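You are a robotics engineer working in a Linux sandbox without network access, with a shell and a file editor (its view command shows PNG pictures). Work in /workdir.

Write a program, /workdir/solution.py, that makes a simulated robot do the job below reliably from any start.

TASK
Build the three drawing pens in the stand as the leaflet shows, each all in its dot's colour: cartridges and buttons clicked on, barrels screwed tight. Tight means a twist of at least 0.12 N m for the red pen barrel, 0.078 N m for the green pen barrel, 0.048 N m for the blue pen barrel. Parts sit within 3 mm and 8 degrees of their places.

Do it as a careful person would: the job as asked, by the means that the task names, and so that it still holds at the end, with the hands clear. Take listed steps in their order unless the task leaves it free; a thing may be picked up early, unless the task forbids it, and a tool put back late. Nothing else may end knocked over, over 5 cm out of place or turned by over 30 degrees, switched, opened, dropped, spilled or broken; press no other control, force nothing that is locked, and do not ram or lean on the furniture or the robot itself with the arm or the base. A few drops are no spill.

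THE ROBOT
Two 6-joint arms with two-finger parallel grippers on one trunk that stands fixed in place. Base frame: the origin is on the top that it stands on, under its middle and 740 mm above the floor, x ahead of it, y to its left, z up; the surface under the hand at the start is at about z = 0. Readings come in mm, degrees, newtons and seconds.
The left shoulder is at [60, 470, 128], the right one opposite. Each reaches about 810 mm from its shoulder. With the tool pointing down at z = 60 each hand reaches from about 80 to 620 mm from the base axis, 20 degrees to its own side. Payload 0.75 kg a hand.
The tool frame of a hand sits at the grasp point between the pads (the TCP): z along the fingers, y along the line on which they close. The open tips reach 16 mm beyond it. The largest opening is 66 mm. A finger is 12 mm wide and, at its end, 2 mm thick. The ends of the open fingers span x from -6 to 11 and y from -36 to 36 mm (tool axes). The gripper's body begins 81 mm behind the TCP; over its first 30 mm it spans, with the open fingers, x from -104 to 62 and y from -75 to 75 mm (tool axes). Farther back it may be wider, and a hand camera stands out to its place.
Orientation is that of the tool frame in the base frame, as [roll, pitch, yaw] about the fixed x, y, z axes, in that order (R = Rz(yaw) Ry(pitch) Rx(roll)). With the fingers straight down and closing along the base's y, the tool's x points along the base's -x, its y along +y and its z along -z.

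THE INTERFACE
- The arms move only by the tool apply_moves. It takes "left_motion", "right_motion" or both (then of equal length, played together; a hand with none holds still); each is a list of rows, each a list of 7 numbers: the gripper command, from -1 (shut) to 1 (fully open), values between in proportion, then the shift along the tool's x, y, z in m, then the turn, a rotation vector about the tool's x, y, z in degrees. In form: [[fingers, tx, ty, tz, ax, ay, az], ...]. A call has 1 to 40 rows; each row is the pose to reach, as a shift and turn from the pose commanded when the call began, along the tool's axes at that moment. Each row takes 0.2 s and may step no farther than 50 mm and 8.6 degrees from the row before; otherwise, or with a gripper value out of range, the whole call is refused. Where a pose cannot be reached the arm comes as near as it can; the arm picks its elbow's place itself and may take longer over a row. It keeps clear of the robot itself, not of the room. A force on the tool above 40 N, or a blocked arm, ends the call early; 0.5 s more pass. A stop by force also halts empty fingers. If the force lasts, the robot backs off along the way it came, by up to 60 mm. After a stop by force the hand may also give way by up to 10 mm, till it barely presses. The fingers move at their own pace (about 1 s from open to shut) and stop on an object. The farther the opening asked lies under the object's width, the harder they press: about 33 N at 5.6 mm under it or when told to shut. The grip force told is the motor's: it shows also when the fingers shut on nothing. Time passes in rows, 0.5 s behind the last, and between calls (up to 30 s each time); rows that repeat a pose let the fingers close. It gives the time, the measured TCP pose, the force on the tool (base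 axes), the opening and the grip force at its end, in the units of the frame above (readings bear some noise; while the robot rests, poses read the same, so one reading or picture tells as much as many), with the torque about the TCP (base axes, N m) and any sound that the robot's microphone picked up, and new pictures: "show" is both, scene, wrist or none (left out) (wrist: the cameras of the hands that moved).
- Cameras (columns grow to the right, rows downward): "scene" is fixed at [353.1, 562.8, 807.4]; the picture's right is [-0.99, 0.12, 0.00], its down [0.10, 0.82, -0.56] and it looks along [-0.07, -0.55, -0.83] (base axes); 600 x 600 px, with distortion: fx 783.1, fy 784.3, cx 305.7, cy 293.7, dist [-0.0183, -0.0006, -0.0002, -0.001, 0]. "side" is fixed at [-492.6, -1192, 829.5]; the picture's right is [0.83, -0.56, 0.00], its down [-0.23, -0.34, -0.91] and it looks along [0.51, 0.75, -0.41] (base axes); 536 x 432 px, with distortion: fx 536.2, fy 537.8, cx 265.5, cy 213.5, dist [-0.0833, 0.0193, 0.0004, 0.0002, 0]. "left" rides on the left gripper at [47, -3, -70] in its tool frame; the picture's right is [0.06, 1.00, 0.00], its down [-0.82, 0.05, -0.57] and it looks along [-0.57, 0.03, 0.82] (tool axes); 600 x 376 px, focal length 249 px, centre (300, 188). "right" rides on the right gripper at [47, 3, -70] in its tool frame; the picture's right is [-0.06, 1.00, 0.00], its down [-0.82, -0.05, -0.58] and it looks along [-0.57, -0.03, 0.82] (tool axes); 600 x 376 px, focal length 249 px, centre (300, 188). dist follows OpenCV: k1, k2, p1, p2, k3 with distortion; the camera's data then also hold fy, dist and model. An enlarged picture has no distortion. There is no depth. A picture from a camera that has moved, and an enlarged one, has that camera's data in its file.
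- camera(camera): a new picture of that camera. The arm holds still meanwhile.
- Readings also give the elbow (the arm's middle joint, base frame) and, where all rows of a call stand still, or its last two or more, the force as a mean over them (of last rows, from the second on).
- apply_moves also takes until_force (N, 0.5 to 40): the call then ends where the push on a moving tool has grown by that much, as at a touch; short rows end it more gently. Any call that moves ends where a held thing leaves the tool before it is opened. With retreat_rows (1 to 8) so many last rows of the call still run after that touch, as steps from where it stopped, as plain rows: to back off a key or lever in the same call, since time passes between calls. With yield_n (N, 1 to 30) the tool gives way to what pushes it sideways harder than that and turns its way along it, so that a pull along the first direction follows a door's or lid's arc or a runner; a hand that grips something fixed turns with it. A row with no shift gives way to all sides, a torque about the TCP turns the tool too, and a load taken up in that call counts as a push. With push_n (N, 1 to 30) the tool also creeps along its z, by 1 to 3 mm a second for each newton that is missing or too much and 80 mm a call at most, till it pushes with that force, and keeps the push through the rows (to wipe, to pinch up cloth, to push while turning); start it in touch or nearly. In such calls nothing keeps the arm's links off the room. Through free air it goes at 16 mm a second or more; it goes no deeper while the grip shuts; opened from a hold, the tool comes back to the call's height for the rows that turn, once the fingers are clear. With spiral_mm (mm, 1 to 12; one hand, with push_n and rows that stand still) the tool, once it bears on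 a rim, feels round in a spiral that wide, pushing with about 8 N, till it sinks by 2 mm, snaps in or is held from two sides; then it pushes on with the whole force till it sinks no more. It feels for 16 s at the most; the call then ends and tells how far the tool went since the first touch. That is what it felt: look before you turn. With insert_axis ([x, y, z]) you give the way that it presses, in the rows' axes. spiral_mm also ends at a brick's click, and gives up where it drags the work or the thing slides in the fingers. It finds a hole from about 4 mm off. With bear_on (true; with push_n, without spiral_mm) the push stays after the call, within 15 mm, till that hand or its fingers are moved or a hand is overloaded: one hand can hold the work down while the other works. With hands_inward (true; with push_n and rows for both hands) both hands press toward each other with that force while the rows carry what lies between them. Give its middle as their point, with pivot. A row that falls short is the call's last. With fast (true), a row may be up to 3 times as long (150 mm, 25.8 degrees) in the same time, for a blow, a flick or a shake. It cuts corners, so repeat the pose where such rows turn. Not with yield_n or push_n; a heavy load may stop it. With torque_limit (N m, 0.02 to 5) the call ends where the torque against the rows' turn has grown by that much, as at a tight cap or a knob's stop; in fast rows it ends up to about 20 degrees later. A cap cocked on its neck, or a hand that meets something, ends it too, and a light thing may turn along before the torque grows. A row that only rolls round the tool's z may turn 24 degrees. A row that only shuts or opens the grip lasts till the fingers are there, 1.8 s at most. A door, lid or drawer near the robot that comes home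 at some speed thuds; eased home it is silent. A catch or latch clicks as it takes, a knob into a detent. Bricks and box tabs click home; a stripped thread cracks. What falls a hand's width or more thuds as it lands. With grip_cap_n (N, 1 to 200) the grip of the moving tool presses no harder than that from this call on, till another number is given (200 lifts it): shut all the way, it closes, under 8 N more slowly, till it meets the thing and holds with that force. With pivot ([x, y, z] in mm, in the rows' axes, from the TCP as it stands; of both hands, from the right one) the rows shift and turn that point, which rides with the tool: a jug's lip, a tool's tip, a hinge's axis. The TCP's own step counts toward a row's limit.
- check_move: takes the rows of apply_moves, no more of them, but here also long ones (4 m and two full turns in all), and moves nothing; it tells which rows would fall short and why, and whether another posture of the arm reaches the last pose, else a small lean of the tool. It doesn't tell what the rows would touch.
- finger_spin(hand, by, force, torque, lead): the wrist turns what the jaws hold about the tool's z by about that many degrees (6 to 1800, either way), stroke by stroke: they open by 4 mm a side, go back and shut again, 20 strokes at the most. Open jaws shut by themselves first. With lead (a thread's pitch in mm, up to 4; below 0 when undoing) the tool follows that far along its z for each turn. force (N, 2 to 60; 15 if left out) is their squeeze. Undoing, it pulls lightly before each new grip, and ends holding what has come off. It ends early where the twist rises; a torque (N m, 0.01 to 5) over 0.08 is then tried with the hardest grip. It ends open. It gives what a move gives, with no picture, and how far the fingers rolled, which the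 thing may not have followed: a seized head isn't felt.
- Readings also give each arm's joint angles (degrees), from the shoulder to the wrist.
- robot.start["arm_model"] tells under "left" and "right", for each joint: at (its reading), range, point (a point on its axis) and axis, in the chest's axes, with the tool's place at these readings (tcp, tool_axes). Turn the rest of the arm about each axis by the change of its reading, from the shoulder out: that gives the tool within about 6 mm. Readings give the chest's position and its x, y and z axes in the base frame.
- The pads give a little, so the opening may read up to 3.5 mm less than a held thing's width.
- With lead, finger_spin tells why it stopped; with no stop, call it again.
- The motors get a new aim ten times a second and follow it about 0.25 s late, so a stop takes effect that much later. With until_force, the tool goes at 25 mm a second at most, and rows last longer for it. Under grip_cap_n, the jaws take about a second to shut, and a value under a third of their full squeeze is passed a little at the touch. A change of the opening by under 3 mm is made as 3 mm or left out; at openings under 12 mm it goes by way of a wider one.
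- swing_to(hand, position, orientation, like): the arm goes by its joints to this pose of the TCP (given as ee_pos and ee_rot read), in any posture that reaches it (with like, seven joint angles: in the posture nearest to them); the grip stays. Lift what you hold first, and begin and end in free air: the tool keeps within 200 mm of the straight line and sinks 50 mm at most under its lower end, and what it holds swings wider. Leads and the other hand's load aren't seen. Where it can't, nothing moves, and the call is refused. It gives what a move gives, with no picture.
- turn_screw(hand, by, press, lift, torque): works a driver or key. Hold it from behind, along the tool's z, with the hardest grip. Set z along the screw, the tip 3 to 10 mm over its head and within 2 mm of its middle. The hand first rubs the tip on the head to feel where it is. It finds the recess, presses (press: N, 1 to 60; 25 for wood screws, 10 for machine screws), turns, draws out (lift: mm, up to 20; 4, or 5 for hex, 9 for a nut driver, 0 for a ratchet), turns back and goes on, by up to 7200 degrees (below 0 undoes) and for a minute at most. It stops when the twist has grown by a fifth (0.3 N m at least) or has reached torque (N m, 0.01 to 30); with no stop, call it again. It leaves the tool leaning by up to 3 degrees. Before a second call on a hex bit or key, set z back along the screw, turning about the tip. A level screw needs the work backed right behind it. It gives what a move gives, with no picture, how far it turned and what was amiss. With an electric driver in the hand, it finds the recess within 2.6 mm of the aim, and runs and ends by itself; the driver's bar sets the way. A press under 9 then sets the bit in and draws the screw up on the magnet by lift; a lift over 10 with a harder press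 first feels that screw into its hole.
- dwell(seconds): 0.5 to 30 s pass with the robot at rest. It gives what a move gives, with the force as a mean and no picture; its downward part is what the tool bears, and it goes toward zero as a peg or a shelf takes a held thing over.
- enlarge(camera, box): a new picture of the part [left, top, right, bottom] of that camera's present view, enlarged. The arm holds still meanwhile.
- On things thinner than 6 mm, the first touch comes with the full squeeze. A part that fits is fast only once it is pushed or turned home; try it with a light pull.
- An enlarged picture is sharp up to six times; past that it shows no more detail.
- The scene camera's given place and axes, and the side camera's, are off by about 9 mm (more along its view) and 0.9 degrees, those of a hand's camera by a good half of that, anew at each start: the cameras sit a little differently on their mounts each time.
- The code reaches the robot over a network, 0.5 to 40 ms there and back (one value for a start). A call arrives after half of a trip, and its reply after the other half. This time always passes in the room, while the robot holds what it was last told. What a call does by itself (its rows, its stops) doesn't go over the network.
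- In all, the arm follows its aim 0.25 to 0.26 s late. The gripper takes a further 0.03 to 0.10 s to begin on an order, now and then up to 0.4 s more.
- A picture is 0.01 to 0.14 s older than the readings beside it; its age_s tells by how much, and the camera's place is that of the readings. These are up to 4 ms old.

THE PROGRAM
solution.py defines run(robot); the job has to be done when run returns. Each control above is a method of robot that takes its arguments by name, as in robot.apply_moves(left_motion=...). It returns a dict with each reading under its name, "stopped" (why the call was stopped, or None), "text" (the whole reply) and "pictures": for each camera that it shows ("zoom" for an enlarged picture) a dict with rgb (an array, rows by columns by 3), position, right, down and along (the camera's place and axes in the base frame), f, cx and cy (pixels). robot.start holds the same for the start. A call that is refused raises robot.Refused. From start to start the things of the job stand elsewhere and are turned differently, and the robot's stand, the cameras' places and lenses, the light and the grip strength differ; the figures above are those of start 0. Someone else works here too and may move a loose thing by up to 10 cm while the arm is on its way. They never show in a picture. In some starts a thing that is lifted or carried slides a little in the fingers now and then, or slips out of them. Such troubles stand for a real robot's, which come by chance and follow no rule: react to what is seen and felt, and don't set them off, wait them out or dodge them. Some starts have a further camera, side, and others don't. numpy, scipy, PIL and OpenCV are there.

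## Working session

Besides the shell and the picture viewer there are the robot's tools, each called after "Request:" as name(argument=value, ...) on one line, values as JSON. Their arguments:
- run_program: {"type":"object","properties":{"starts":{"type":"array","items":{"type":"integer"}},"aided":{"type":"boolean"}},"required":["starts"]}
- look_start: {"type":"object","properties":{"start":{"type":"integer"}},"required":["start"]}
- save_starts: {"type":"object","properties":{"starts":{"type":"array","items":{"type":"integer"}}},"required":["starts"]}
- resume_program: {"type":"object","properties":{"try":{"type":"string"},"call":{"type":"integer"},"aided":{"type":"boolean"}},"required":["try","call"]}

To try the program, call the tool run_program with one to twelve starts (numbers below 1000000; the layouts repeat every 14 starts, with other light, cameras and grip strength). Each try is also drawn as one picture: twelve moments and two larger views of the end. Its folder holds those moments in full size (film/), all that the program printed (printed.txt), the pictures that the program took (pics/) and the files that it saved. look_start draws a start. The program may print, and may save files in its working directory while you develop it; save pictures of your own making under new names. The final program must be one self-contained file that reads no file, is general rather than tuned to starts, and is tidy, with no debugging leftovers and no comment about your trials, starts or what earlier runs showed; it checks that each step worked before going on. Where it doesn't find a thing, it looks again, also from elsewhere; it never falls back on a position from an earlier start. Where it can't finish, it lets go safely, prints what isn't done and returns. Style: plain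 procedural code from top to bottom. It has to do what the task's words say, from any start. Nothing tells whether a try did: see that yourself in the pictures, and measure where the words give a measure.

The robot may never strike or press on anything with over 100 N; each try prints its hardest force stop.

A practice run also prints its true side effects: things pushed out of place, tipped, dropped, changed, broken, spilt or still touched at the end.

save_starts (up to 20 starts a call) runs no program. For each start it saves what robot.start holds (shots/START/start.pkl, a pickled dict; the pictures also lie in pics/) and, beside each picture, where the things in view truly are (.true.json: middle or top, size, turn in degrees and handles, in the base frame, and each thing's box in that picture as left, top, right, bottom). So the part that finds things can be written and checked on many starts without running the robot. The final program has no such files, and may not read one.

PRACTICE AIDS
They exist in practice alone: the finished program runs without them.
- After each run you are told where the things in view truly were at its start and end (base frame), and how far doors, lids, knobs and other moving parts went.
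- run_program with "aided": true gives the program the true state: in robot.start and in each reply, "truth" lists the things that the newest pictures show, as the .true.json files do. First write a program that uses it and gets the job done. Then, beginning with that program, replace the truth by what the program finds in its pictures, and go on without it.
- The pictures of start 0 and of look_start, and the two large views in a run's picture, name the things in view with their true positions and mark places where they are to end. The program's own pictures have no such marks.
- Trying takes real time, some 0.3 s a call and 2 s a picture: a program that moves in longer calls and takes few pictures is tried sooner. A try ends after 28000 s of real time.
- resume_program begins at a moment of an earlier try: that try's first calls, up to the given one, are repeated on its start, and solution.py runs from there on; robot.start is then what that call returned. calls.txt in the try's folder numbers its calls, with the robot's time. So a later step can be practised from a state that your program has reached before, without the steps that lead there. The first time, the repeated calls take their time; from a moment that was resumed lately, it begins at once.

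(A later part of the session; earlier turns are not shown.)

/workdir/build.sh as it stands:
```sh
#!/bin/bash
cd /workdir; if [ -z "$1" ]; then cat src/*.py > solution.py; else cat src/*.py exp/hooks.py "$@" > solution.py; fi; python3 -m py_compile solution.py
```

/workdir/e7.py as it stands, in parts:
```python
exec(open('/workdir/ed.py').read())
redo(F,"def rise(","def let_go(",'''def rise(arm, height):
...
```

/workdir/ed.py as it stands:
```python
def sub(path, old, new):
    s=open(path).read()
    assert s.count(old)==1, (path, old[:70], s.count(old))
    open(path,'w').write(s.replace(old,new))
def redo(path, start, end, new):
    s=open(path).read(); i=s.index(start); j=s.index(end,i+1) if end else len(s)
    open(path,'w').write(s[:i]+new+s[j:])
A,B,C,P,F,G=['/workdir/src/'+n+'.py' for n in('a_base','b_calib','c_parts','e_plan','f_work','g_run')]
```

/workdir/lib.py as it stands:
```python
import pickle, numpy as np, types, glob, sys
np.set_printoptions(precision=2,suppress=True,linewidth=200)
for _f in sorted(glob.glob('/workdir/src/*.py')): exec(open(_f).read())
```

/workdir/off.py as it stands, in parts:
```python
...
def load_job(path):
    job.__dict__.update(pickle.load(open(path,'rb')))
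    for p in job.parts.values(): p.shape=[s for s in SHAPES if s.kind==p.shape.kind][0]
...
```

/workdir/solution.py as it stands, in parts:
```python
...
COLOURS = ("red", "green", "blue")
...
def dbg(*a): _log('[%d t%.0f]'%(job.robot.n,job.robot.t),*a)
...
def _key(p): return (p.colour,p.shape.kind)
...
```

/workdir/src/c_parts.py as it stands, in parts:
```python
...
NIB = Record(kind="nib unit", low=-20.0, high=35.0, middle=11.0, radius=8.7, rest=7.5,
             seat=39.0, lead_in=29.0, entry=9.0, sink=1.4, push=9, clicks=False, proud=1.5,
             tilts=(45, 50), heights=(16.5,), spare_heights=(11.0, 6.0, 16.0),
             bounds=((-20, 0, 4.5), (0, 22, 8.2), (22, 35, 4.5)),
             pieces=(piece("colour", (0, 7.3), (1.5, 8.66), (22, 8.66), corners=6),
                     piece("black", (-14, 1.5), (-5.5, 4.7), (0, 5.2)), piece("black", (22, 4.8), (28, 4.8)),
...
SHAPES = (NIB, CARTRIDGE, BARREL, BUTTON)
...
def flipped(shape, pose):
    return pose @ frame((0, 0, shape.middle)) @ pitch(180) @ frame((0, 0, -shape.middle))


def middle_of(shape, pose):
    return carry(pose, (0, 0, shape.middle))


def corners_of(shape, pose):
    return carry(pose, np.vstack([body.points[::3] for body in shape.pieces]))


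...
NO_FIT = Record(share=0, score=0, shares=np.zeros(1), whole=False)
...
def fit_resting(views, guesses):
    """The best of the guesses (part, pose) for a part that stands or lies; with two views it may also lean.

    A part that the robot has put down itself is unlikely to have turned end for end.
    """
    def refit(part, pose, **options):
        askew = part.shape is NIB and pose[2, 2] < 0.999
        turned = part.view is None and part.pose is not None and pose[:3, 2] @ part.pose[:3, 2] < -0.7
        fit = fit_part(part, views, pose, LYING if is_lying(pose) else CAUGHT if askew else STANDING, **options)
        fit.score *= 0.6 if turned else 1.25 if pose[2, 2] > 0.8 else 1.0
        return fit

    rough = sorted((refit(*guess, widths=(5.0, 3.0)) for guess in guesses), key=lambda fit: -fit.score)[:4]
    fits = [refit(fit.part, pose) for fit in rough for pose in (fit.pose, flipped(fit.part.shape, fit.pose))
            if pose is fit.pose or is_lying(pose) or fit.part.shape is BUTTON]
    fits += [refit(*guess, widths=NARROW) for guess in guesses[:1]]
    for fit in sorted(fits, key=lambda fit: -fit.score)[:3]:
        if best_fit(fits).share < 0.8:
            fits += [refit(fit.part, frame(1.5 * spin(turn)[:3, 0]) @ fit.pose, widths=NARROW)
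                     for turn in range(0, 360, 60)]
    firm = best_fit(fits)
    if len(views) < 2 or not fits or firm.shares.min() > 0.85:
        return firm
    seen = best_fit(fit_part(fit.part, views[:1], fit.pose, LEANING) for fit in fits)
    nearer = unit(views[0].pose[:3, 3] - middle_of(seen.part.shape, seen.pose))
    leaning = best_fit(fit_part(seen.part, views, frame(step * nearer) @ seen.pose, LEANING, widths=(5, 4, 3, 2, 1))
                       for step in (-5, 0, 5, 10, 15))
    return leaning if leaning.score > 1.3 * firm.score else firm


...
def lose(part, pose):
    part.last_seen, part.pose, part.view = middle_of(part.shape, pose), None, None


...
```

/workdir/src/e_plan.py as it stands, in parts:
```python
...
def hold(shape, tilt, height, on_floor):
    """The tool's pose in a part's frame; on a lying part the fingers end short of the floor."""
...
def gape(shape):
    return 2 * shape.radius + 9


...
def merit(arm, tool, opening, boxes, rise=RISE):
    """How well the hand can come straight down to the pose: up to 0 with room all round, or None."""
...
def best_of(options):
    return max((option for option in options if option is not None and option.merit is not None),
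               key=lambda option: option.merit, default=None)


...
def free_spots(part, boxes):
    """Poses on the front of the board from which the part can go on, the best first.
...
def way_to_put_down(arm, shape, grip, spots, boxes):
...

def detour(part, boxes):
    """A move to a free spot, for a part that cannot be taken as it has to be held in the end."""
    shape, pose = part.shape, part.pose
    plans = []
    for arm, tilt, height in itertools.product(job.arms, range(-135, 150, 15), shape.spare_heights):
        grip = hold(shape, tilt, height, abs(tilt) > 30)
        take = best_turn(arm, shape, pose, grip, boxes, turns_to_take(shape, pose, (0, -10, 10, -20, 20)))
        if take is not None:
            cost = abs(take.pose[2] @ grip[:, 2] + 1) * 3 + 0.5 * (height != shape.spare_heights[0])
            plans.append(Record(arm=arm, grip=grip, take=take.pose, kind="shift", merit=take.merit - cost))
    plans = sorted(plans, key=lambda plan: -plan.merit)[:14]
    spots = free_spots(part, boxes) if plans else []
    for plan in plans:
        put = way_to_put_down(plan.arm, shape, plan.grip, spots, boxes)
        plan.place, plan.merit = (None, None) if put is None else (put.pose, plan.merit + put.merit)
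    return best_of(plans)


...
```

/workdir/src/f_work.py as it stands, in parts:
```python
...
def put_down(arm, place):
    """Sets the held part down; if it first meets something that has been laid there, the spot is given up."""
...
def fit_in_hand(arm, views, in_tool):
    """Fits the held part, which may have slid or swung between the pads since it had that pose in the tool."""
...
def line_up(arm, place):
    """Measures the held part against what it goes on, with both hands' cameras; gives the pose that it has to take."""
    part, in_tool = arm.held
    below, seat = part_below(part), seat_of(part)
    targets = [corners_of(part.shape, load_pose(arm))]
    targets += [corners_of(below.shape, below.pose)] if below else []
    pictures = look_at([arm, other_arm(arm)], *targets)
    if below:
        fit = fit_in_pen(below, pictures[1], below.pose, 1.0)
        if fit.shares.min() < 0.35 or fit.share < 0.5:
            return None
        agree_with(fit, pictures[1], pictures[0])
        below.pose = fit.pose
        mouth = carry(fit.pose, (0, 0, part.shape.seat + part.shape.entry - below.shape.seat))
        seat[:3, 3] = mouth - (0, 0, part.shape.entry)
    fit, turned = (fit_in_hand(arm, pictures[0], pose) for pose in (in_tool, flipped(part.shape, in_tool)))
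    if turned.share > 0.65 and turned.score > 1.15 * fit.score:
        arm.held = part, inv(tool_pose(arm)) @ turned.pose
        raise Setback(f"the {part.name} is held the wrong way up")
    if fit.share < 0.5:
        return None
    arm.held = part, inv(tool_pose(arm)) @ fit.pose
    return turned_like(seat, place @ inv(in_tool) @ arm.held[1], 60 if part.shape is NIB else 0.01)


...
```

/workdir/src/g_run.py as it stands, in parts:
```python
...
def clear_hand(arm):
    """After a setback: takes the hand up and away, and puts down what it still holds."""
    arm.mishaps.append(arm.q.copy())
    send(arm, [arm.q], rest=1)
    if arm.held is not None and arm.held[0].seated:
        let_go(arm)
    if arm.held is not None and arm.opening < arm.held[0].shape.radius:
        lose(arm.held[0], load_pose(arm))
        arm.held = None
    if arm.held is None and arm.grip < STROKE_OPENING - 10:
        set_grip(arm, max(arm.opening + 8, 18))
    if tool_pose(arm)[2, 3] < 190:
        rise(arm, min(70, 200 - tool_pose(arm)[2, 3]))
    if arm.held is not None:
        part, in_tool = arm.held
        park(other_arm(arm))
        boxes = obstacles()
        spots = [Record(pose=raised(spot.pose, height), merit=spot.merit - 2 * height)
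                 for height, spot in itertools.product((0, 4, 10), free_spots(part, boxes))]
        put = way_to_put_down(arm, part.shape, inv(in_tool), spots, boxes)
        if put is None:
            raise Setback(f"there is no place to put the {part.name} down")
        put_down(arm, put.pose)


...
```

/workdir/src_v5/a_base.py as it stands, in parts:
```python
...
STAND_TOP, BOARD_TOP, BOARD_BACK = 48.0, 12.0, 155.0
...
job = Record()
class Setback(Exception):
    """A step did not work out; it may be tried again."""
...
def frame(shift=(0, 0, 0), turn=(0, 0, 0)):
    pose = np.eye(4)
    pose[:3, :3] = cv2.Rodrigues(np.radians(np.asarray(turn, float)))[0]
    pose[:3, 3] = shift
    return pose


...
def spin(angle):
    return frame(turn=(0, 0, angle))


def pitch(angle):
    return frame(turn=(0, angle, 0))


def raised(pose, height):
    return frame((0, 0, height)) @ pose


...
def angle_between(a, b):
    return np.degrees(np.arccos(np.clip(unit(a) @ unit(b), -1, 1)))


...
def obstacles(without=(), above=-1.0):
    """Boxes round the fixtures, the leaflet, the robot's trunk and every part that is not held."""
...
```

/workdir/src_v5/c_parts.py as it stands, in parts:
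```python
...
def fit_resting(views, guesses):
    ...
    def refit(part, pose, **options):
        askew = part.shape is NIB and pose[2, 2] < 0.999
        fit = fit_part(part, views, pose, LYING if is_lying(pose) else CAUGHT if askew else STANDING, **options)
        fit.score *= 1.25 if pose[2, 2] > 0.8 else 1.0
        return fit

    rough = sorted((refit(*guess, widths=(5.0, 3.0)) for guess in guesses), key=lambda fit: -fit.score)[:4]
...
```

```bash
cd /workdir; cat > tmp_e.py <<'E'
exec(open('/workdir/ed.py').read())
sub(F,'''    fit, turned = (fit_in_hand(arm, pictures[0], pose) for pose in (in_tool, flipped(part.shape, in_tool)))
    if turned.share > 0.65 and turned.score > 1.15 * fit.score:
''','''    fit = fit_in_hand(arm, pictures[0], in_tool)
    turned = fit_in_hand(arm, pictures[0], flipped(NIB, in_tool)) if part.shape is NIB else NO_FIT
    if turned.share > 0.65 and turned.score > 1.05 * fit.score:
''')
sub(C,'''    A part that the robot has put down itself is unlikely to have turned end for end.
''','''    A nib unit that the robot has put down itself is unlikely to have turned end for end.
''')
sub(C,'''        turned = part.view is None and part.pose is not None and pose[:3, 2] @ part.pose[:3, 2] < -0.7
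''','''        laid = part.shape is NIB and part.view is None and part.pose is not None
''')
sub(C,'''        fit.score *= 0.6 if turned else 1.25 if pose[2, 2] > 0.8 else 1.0
''','''        fit.score *= 1.25 if pose[2, 2] > 0.8 else 1.0
        fit.score *= 0.6 if laid and pose[:3, 2] @ part.pose[:3, 2] < -0.7 else 1.0
''')
sub(P,'''def detour(part, boxes):''','''def way_to_let_go(arm, spots, boxes):
    """A pose at one of the spots in which the held part, however it sits in the fingers, just touches the board."""
    (part, in_tool), options = arm.held, []
    for spot, heading, tilt in itertools.product(spots[::30], range(0, 360, 45), range(-75, 90, 15)):
        pose = spin(heading) @ pitch(180 + tilt) @ in_tool
        shift = middle_of(part.shape, spot.pose) - middle_of(part.shape, pose)
        pose = frame((*shift[:2], BOARD_TOP - corners_of(part.shape, pose)[:, 2].min())) @ pose
        value = merit(arm, pose @ inv(in_tool), gape(part.shape), boxes)
        if value is not None:
            options.append(Record(pose=pose, merit=value - middle_of(part.shape, pose)[2] / 5))
    return best_of(options)


def detour(part, boxes):''')
sub(G,'''        put = way_to_put_down(arm, part.shape, inv(in_tool), spots, boxes)
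        if put is None:
            raise Setback(f"there is no place to put the {part.name} down")
        put_down(arm, put.pose)
''','''        steady = way_to_put_down(arm, part.shape, inv(in_tool), spots, boxes)
        put = steady or way_to_let_go(arm, spots, boxes)
        if put is None:
            raise Setback(f"there is no place to put the {part.name} down")
        put_down(arm, put.pose)
        if steady is None:
            lose(part, put.pose)
''')
E
python3 tmp_e.py; cat > tmp_u.py <<'E'
exec(open('/workdir/off.py').read())
load_job('/workdir/runs/051_start144/state_0605.pkl')
arm=job.arms[1]; part,in_tool=arm.held
for part,in_tool in [(part,in_tool)]+[(job.parts['red',s.kind],inv(hold(s,t,s.heights[0],False))) for s in SHAPES for t in (0,45)]:
  for arm in job.arms:
    arm.held=part,in_tool; boxes=obstacles([part]); t=time.time()
    spots = [Record(pose=raised(spot.pose, height), merit=spot.merit - 2 * height) for height, spot in itertools.product((0, 4, 10), free_spots(part, boxes))]
    put=way_to_let_go(arm,spots,boxes)
    print(part.name,arm.side,len(spots),put and (np.round(middle_of(part.shape,put.pose)),round(angle_between(put.pose[:3,2],np.array([0,0,1.]))),round(put.merit,1)),round(time.time()-t,1))
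E
python3 tmp_u.py
```

```text
blue barrel left 573 (array([-120.,  300.,   27.]), 104, np.float64(-5.7)) 2.7
blue barrel right 573 (array([ -95., -200.,   27.]), 104, np.float64(-5.7)) 2.7
red nib unit left 759 (array([-120.,  100.,   26.]), 60, np.float64(-5.5)) 1.4
red nib unit right 759 (array([-120., -200.,   26.]), 60, np.float64(-5.4)) 1.3
red nib unit left 759 (array([-120., -200.,   21.]), 75, np.float64(-4.2)) 1.4
red nib unit right 759 (array([-120.,  100.,   21.]), 75, np.float64(-4.3)) 1.3
red cartridge left 735 (array([-95., 300.,  30.]), 60, np.float64(-6.3)) 3.2
red cartridge right 735 (array([-120., -200.,   30.]), 60, np.float64(-6.2)) 3.1
red cartridge left 735 (array([-120., -200.,   23.]), 75, np.float64(-4.8)) 3.3
red cartridge right 735 (array([-120.,  100.,   23.]), 75, np.float64(-4.8)) 3.1
red barrel left 570 (array([-120.,  300.,   37.]), 60, np.float64(-7.7)) 2.9
red barrel right 570 (array([-120., -300.,   37.]), 60, np.float64(-7.7)) 2.9
red barrel left 570 (array([-120., -200.,   29.]), 75, np.float64(-5.8)) 2.9
red barrel right 570 (array([-120., -200.,   28.]), 105, np.float64(-5.8)) 2.9
red button left 930 (array([-120.,  200.,   20.]), 0, np.float64(-3.9)) 4.0
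red button right 930 (array([ -95., -300.,   20.]), 0, np.float64(-3.9)) 4.1
red button left 930 (array([-120.,  200.,   20.]), 0, np.float64(-4.0)) 3.9
red button right 930 (array([-120., -300.,   20.]), 0, np.float64(-4.0)) 4.0
```

```bash
cd /workdir; python3 - <<'E'
exec(open('/workdir/ed.py').read())
sub(P,"merit=value - middle_of(part.shape, pose)[2] / 5))","merit=value + spot.merit - middle_of(part.shape, pose)[2] / 5))")
E
cat > exp/stuck.py <<'E'

_inj={}
def _setup():
    if not _inj:
        p=np.array(job.robot.start['pictures']['scene']['position'])
        rng=np.random.default_rng(int(abs(p[0]*100+p[1]*10)))
        _inj.update(rng=rng,block=True,stuck={(COLOURS[rng.integers(3)],SHAPES[i].kind) for i in rng.permutation(4)[:2]},none=False)
        dbg('INJECT',_inj['stuck'])
_put=put_down
def put_down(arm,place):
    _setup()
    if _inj['block']: _inj['block']=False; dbg('BLOCK'); place=raised(place,-15)
    _put(arm,place)
_line=line_up
def line_up(arm,place):
    _setup()
    if _key(arm.held[0]) in _inj['stuck']:
        _inj['stuck'].discard(_key(arm.held[0])); _inj['none']=True; dbg('STUCK',arm.held[0].name); raise Setback('injected')
    return _line(arm,place)
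_way=way_to_put_down
def way_to_put_down(*a):
    if _inj.get('none'): _inj['none']=False; return None
    return _way(*a)
E
./build.sh; awk 'length>120' solution.py; python3 -m pyflakes solution.py 2>&1 | head; ./build.sh exp/full.py exp/stuck.py; python3 -c "exec(open('solution.py').read()); print('ok')"
```

```text
python3.13: No module named pyflakes
ok
```

Request:
run_program(starts=[144,147,148,149,150,151], aided=true)

```text
start 144: the program ran to its end; ended at 1656 s after 847 calls; force stops 0; side effects: none; picture: runs/052_start144/film.png
truly, at the start (base frame, mm): red nib unit middle [350.0, 223.0, 20.0], turned -5.0 degrees; green nib unit middle [424.0, 237.0, 20.0], turned -105.0 degrees; blue nib unit middle [363.0, 330.0, 20.0], turned 47.0 degrees; red ink cartridge middle [395.0, 210.0, 40.0], turned -90.0 degrees; red pen barrel middle [395.0, -130.0, 55.0], turned -90.0 degrees; red end button middle [236.0, -217.0, 20.0], turned 10.0 degrees; green ink cartridge middle [395.0, 320.0, 40.0], turned -90.0 degrees; green pen barrel middle [395.0, -185.0, 55.0], turned -90.0 degrees; green end button middle [412.0, 71.0, 20.0], turned 78.0 degrees; blue ink cartridge middle [395.0, 265.0, 40.0], turned -90.0 degrees; blue pen barrel middle [395.0, -240.0, 55.0], turned -90.0 degrees; blue end button middle [412.0, -289.0, 20.0], turned 96.0 degrees
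truly, at the end (base frame, mm): red nib unit middle [352.0, 101.0, 47.0], turned -152.0 degrees; green nib unit middle [352.0, 41.0, 47.0], turned -153.0 degrees; blue nib unit middle [352.0, -19.0, 47.0], turned -33.0 degrees; red ink cartridge middle [352.0, 101.0, 91.0], turned -102.0 degrees; red pen barrel middle [352.0, 101.0, 100.0], turned 18.0 degrees; red end button middle [352.0, 101.0, 141.0], turned 132.0 degrees; green ink cartridge middle [352.0, 41.0, 91.0], turned -124.0 degrees; green pen barrel middle [352.0, 41.0, 100.0], turned 19.0 degrees; green end button middle [352.0, 41.0, 141.0], turned -82.0 degrees; blue ink cartridge middle [352.0, -19.0, 91.0], turned 3.0 degrees; blue pen barrel middle [352.0, -19.0, 100.0], turned 57.0 degrees; blue end button middle [352.0, -19.0, 141.0], turned -111.0 degrees
something lies where the red nib unit is to be put down
injected
injected
All three pens are built.

start 147: the program ran to its end; ended at 1670 s after 940 calls; force stops 0; side effects: none; picture: runs/052_start147/film.png
truly, at the start (base frame, mm): red nib unit middle [369.0, 263.0, 20.0], turned 113.0 degrees; green nib unit middle [357.0, 168.0, 20.0], turned -49.0 degrees; blue nib unit middle [222.0, 343.0, 20.0], turned -82.0 degrees; red ink cartridge middle [395.0, 210.0, 40.0], turned -90.0 degrees; red pen barrel middle [395.0, -130.0, 55.0], turned -90.0 degrees; red end button middle [206.0, -113.0, 20.0], turned 179.0 degrees; green ink cartridge middle [395.0, 320.0, 40.0], turned -90.0 degrees; green pen barrel middle [395.0, -185.0, 55.0], turned -90.0 degrees; green end button middle [436.0, 90.0, 20.0], turned -30.0 degrees; blue ink cartridge middle [395.0, 265.0, 40.0], turned -90.0 degrees;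 blue pen barrel middle [395.0, -240.0, 55.0], turned -90.0 degrees; blue end button middle [202.0, -160.0, 20.0], turned -157.0 degrees; pen stand middle [345.0, 40.0, 30.0], turned -90.0 degrees
truly, at the end (base frame, mm): red nib unit middle [352.0, 101.0, 47.0], turned 27.0 degrees; green nib unit middle [352.0, 41.0, 47.0], turned 27.0 degrees; blue nib unit middle [352.0, -19.0, 47.0], turned -32.0 degrees; red ink cartridge middle [352.0, 101.0, 91.0], turned -111.0 degrees; red pen barrel middle [352.0, 101.0, 100.0], turned -147.0 degrees; red end button middle [352.0, 101.0, 141.0], turned -11.0 degrees; green ink cartridge middle [352.0, 41.0, 91.0], turned -134.0 degrees; green pen barrel middle [352.0, 41.0, 100.0], turned 147.0 degrees; green end button middle [352.0, 41.0, 141.0], turned 50.0 degrees; blue ink cartridge middle [352.0, -19.0, 91.0], turned 108.0 degrees; blue pen barrel middle [352.0, -19.0, 100.0], turned 69.0 degrees; blue end button middle [352.0, -19.0, 141.0], turned -43.0 degrees
something lies where the red nib unit is to be put down
injected
injected
All three pens are built.

start 148: the program ran to its end; ended at 1586 s after 833 calls; force stops 0; side effects: none; picture: runs/052_start148/film.png
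truly, at the start (base frame, mm): red nib unit middle [277.0, 109.0, 20.0], turned -87.0 degrees; green nib unit middle [461.0, 297.0, 20.0], turned -40.0 degrees; blue nib unit middle [196.0, 372.0, 20.0], turned -17.0 degrees; red ink cartridge middle [395.0, 260.0, 40.0], turned -90.0 degrees; red pen barrel middle [395.0, -80.0, 55.0], turned -90.0 degrees; red end button middle [209.0, -150.0, 20.0], turned 63.0 degrees; green ink cartridge middle [395.0, 370.0, 40.0], turned -90.0 degrees; green pen barrel middle [395.0, -135.0, 55.0], turned -90.0 degrees; green end button middle [493.0, 122.0, 20.0], turned 89.0 degrees; blue ink cartridge middle [395.0, 315.0, 40.0], turned -90.0 degrees; blue pen barrel middle [395.0, -190.0, 55.0], turned -90.0 degrees; blue end button middle [365.0, -264.0, 7.0], turned 179.0 degrees; pen stand middle [345.0, 90.0, 30.0], turned -90.0 degrees; pen parts board middle [345.0, 90.0, 19.0], turned -90.0 degrees
truly, at the end (base frame, mm): red nib unit middle [352.0, 151.0, 47.0], turned -153.0 degrees; green nib unit middle [352.0, 91.0, 47.0], turned -93.0 degrees; blue nib unit middle [352.0, 31.0, 47.0], turned 27.0 degrees; red ink cartridge middle [352.0, 151.0, 91.0], turned -166.0 degrees; red pen barrel middle [352.0, 151.0, 100.0], turned 4.0 degrees; red end button middle [352.0, 151.0, 141.0], turned -177.0 degrees; green ink cartridge middle [352.0, 91.0, 91.0], turned -143.0 degrees; green pen barrel middle [352.0, 91.0, 100.0], turned 161.0 degrees; green end button middle [352.0, 91.0, 141.0], turned -170.0 degrees; blue ink cartridge middle [352.0, 31.0, 91.0], turned -120.0 degrees; blue pen barrel middle [352.0, 31.0, 100.0], turned -173.0 degrees; blue end button middle [352.0, 31.0, 141.0], turned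 -88.0 degrees
something lies where the red nib unit is to be put down
injected
injected
All three pens are built.

start 149: the program ran to its end; ended at 1659 s after 888 calls; force stops 0; side effects: none; picture: runs/052_start149/film.png
truly, at the start (base frame, mm): red nib unit middle [472.0, 93.0, 20.0], turned -20.0 degrees; green nib unit middle [410.0, 145.0, 20.0], turned -59.0 degrees; blue nib unit middle [256.0, 78.0, 20.0], turned 162.0 degrees; red ink cartridge middle [395.0, 210.0, 40.0], turned -90.0 degrees; red pen barrel middle [395.0, -130.0, 55.0], turned -90.0 degrees; red end button middle [385.0, -296.0, 20.0], turned 77.0 degrees; green ink cartridge middle [395.0, 320.0, 40.0], turned -90.0 degrees; green pen barrel middle [395.0, -185.0, 55.0], turned -90.0 degrees; green end button middle [284.0, -101.0, 20.0], turned 83.0 degrees; blue ink cartridge middle [395.0, 265.0, 40.0], turned -90.0 degrees; blue pen barrel middle [395.0, -240.0, 55.0], turned -90.0 degrees; blue end button middle [257.0, -228.0, 20.0], turned 161.0 degrees
truly, at the end (base frame, mm): red nib unit middle [352.0, 100.0, 47.0], turned -151.0 degrees; green nib unit middle [352.0, 40.0, 47.0], turned -152.0 degrees; blue nib unit middle [352.0, -20.0, 47.0], turned -33.0 degrees; red ink cartridge middle [352.0, 100.0, 91.0], turned -113.0 degrees; red pen barrel middle [352.0, 100.0, 100.0], turned 152.0 degrees; red end button middle [352.0, 100.0, 141.0], turned -42.0 degrees; green ink cartridge middle [352.0, 40.0, 91.0], turned -123.0 degrees; green pen barrel middle [352.0, 40.0, 100.0], turned 28.0 degrees; green end button middle [352.0, 40.0, 141.0], turned -27.0 degrees; blue ink cartridge middle [352.0, -20.0, 91.0], turned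 8.0 degrees; blue pen barrel middle [352.0, -20.0, 100.0], turned 57.0 degrees; blue end button middle [352.0, -20.0, 141.0], turned -68.0 degrees
something lies where the red nib unit is to be put down
injected
injected
All three pens are built.

start 150: the program ran to its end; ended at 1652 s after 840 calls; force stops 0; side effects: none; picture: runs/052_start150/film.png
truly, at the start (base frame, mm): red nib unit middle [304.0, 177.0, 20.0], turned 167.0 degrees; green nib unit middle [279.0, 87.0, 20.0], turned -136.0 degrees; blue nib unit middle [431.0, 310.0, 20.0], turned 100.0 degrees; red ink cartridge middle [395.0, 210.0, 40.0], turned -90.0 degrees; red pen barrel middle [395.0, -130.0, 55.0], turned -90.0 degrees; red end button middle [459.0, -292.0, 20.0], turned -100.0 degrees; green ink cartridge middle [395.0, 320.0, 40.0], turned -90.0 degrees; green pen barrel middle [395.0, -185.0, 55.0], turned -90.0 degrees; green end button middle [457.0, 57.0, 20.0], turned 146.0 degrees; blue ink cartridge middle [395.0, 265.0, 40.0], turned -90.0 degrees; blue pen barrel middle [395.0, -240.0, 55.0], turned -90.0 degrees; blue end button middle [204.0, -167.0, 20.0], turned 161.0 degrees
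truly, at the end (base frame, mm): red nib unit middle [353.0, 100.0, 47.0], turned -152.0 degrees; green nib unit middle [353.0, 40.0, 47.0], turned 27.0 degrees; blue nib unit middle [352.0, -20.0, 47.0], turned 27.0 degrees; red ink cartridge middle [353.0, 100.0, 91.0], turned -103.0 degrees; red pen barrel middle [353.0, 100.0, 100.0], turned -148.0 degrees; red end button middle [353.0, 100.0, 141.0], turned -159.0 degrees; green ink cartridge middle [353.0, 41.0, 91.0], turned -124.0 degrees; green pen barrel middle [353.0, 40.0, 100.0], turned 29.0 degrees; green end button middle [353.0, 40.0, 141.0], turned -84.0 degrees; blue ink cartridge middle [353.0, -20.0, 91.0], turned 107.0 degrees; blue pen barrel middle [352.0, -20.0, 100.0], turned -167.0 degrees; blue end button middle [352.0, -20.0, 141.0], turned 42.0 degrees
something lies where the red nib unit is to be put down
injected
injected
All three pens are built.

start 151: the program ran to its end; ended at 1738 s after 940 calls; force stops 0; side effects: none; picture: runs/052_start151/film.png
truly, at the start (base frame, mm): red nib unit middle [456.0, 100.0, 20.0], turned 168.0 degrees; green nib unit middle [351.0, -111.0, 20.0], turned 131.0 degrees; blue nib unit middle [458.0, 297.0, 20.0], turned -135.0 degrees; red ink cartridge middle [395.0, 210.0, 40.0], turned -90.0 degrees; red pen barrel middle [395.0, -130.0, 55.0], turned -90.0 degrees; red end button middle [228.0, -287.0, 20.0], turned 13.0 degrees; green ink cartridge middle [395.0, 320.0, 40.0], turned -90.0 degrees; green pen barrel middle [395.0, -185.0, 55.0], turned -90.0 degrees; green end button middle [277.0, -95.0, 20.0], turned -147.0 degrees; blue ink cartridge middle [395.0, 265.0, 40.0], turned -90.0 degrees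; blue pen barrel middle [395.0, -240.0, 55.0], turned -90.0 degrees; blue end button middle [426.0, -276.0, 20.0], turned -73.0 degrees
truly, at the end (base frame, mm): red nib unit middle [353.0, 101.0, 47.0], turned -152.0 degrees; green nib unit middle [353.0, 41.0, 47.0], turned -153.0 degrees; blue nib unit middle [352.0, -19.0, 47.0], turned -92.0 degrees; red ink cartridge middle [353.0, 101.0, 92.0], turned -103.0 degrees; red pen barrel middle [353.0, 101.0, 100.0], turned -148.0 degrees; red end button middle [353.0, 101.0, 141.0], turned -177.0 degrees; green ink cartridge middle [353.0, 41.0, 91.0], turned -135.0 degrees; green pen barrel middle [353.0, 41.0, 100.0], turned -163.0 degrees; green end button middle [353.0, 41.0, 141.0], turned -99.0 degrees; blue ink cartridge middle [353.0, -19.0, 91.0], turned 99.0 degrees; blue pen barrel middle [352.0, -19.0, 100.0], turned 129.0 degrees; blue end button middle [352.0, -19.0, 141.0], turned -143.0 degrees
something lies where the red nib unit is to be put down
injected
injected
All three pens are built.
```

```bash
cd /workdir; ./build.sh; rm -rf src_v6; cp -r src src_v6; cp solution.py solution_053.py; md5sum solution.py; awk 'length>120' solution.py; python3 - <<'E'
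import ast,re,collections
s=open('/workdir/solution.py').read(); t=ast.parse(s)
names=collections.Counter(n.id for n in ast.walk(t) if isinstance(n,ast.Name) and isinstance(n.ctx,ast.Load))
top=[n.name for n in t.body if isinstance(n,(ast.FunctionDef,ast.ClassDef))]+[x.id for n in t.body if isinstance(n,ast.Assign) for tt in n.targets for x in ast.walk(tt) if isinstance(x,ast.Name)]
print('unused top',[n for n in top if not names[n]])
for f in ast.walk(t):
    if isinstance(f,ast.FunctionDef):
        st={n.id for n in ast.walk(f) if isinstance(n,ast.Name) and isinstance(n.ctx,ast.Store)}|{a.arg for a in f.args.args}
        ld={n.id for n in ast.walk(f) if isinstance(n,ast.Name) and isinstance(n.ctx,ast.Load)}
        if st-ld-{'_'}: print(f.name,st-ld)
print(re.findall(r'.*(?:open\(|truth|pickle|dbg|print\().*',s))
E
diff solution_044.py solution.py | grep '^>' | cut -c3-; ls runs | sed 's/.*start//' | sort -n | uniq | tail -22 | tr '\n' ' '
```

```text
ffc35c603eeff12603df8ec05524810d  solution.py
unused top []
['        print(trouble)', '    print("Not built in: " + ", ".join(undone) if undone else "All three pens are built.")']
    """The best of the guesses (part, pose) for a part that stands or lies; with two views it may also lean.

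    A nib unit that the robot has put down itself is unlikely to have turned end for end.
    """
        laid = part.shape is NIB and part.view is None and part.pose is not None
        fit.score *= 0.6 if laid and pose[:3, 2] @ part.pose[:3, 2] < -0.7 else 1.0
    taken = [other.refused_at[1] for other in job.parts.values() if other.refused_at is not None]
        cost = abs(y - seat_of(part)[1, 3]) / 300 + 6 * any(abs(y - near) < 80 for near in taken)
                    spots.append(Record(pose=pose, merit=onward.merit - cost))
def way_to_let_go(arm, spots, boxes):
    """A pose at one of the spots in which the held part, however it sits in the fingers, just touches the board."""
    (part, in_tool), options = arm.held, []
    for spot, heading, tilt in itertools.product(spots[::30], range(0, 360, 45), range(-75, 90, 15)):
        pose = spin(heading) @ pitch(180 + tilt) @ in_tool
        shift = middle_of(part.shape, spot.pose) - middle_of(part.shape, pose)
        pose = frame((*shift[:2], BOARD_TOP - corners_of(part.shape, pose)[:, 2].min())) @ pose
        value = merit(arm, pose @ inv(in_tool), gape(part.shape), boxes)
        if value is not None:
            options.append(Record(pose=pose, merit=value + spot.merit - middle_of(part.shape, pose)[2] / 5))
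    return best_of(options)


    """Sets the held part down; if it first meets something that has been laid there, the spot is given up."""
    for height, stride in ((8, 12.0), (0, 4.0)):
        slide(arm, raised(goal, height), stride)
        if tool_pose(arm)[2, 3] > goal[2, 3] + height + 5 and part.refused_at is None:
            part.refused_at = middle_of(part.shape, place)
            raise Setback(f"something lies where the {part.name} is to be put down")
def post_watcher(arm, points, posts, onward=()):
    """Brings the free hand to where its camera sees the points from the side, and not as from earlier posts.

    It leaves the working hand room to go up and down, also at the onward poses.
    """
    sweep = [joints_for(arm, raised(pose, height)) for pose in (tool, *onward) for height in (-70, -20, 25)]
            if gap_between(arm_balls(watcher, q, FULL_OPENING), worker) > 30:
    """The shift from the tool's pose that lets the hand's own camera see the rim past the fingers and their part."""
    (part, in_tool), watcher = arm.held, other_arm(arm)
    across = unit(np.cross(tool[:3, 1], (0, 0, 1)))
    ways, boxes = np.array([across, np.cross((0, 0, 1), across)]), obstacles()
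    fellow = arm_balls(watcher, watcher.q, watcher.opening)
    for offset in itertools.product(range(-24, 25, 8), range(-16, 17, 8)) if part_below(part) else ():
        moved = frame(offset @ ways) @ tool
        balls = None if q is None else arm_balls(arm, q, arm.opening, arm.held)
        if q is not None and gaps(balls, boxes).min() > 4 and gap_between(balls, fellow) > 20:
            options.append(Record(shift=frame(offset @ ways), merit=seen.mean() - norm(offset) / 60))
def fit_in_hand(arm, views, in_tool):
    """Fits the held part, which may have slid or swung between the pads since it had that pose in the tool."""
    part = arm.held[0]
    expected = tool_pose(arm) @ in_tool
    fit = fit_in_hand(arm, pictures[0], in_tool)
    turned = fit_in_hand(arm, pictures[0], flipped(NIB, in_tool)) if part.shape is NIB else NO_FIT
    if turned.share > 0.65 and turned.score > 1.05 * fit.score:
        arm.held = part, inv(tool_pose(arm)) @ turned.pose
        raise Setback(f"the {part.name} is held the wrong way up")
            post_watcher(arm, np.vstack(end + [mouth]), posts, [hover()])
    """Enters the held part and presses it home.

    One that has gone down beside its pen is lifted off and tried again; so is one that does not click, harder.
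    """
    shape, part.begun = part.shape, True
        press_home(arm, enter(arm, place), shape.push + extra * shape.clicks)
        if part.seated or (not shape.clicks and norm(load_pose(arm)[:2, 3] - seat_of(part)[:2, 3]) < 7):
        rise(arm, shape.lead_in + 16)
    raise Setback(f"the {part.name} does not go home")
        steady = way_to_put_down(arm, part.shape, inv(in_tool), spots, boxes)
        put = steady or way_to_let_go(arm, spots, boxes)
        if steady is None:
            lose(part, put.pose)
                                              view=None, last_seen=None, refused_at=None, shifted=False, begun=False,
                                              seated=False, done=False)
140 141 142 143 144 145 146 147 148 149 150 151 1400 2711 4106 5239 6740 8141 9542 30011 77713 123465 
```

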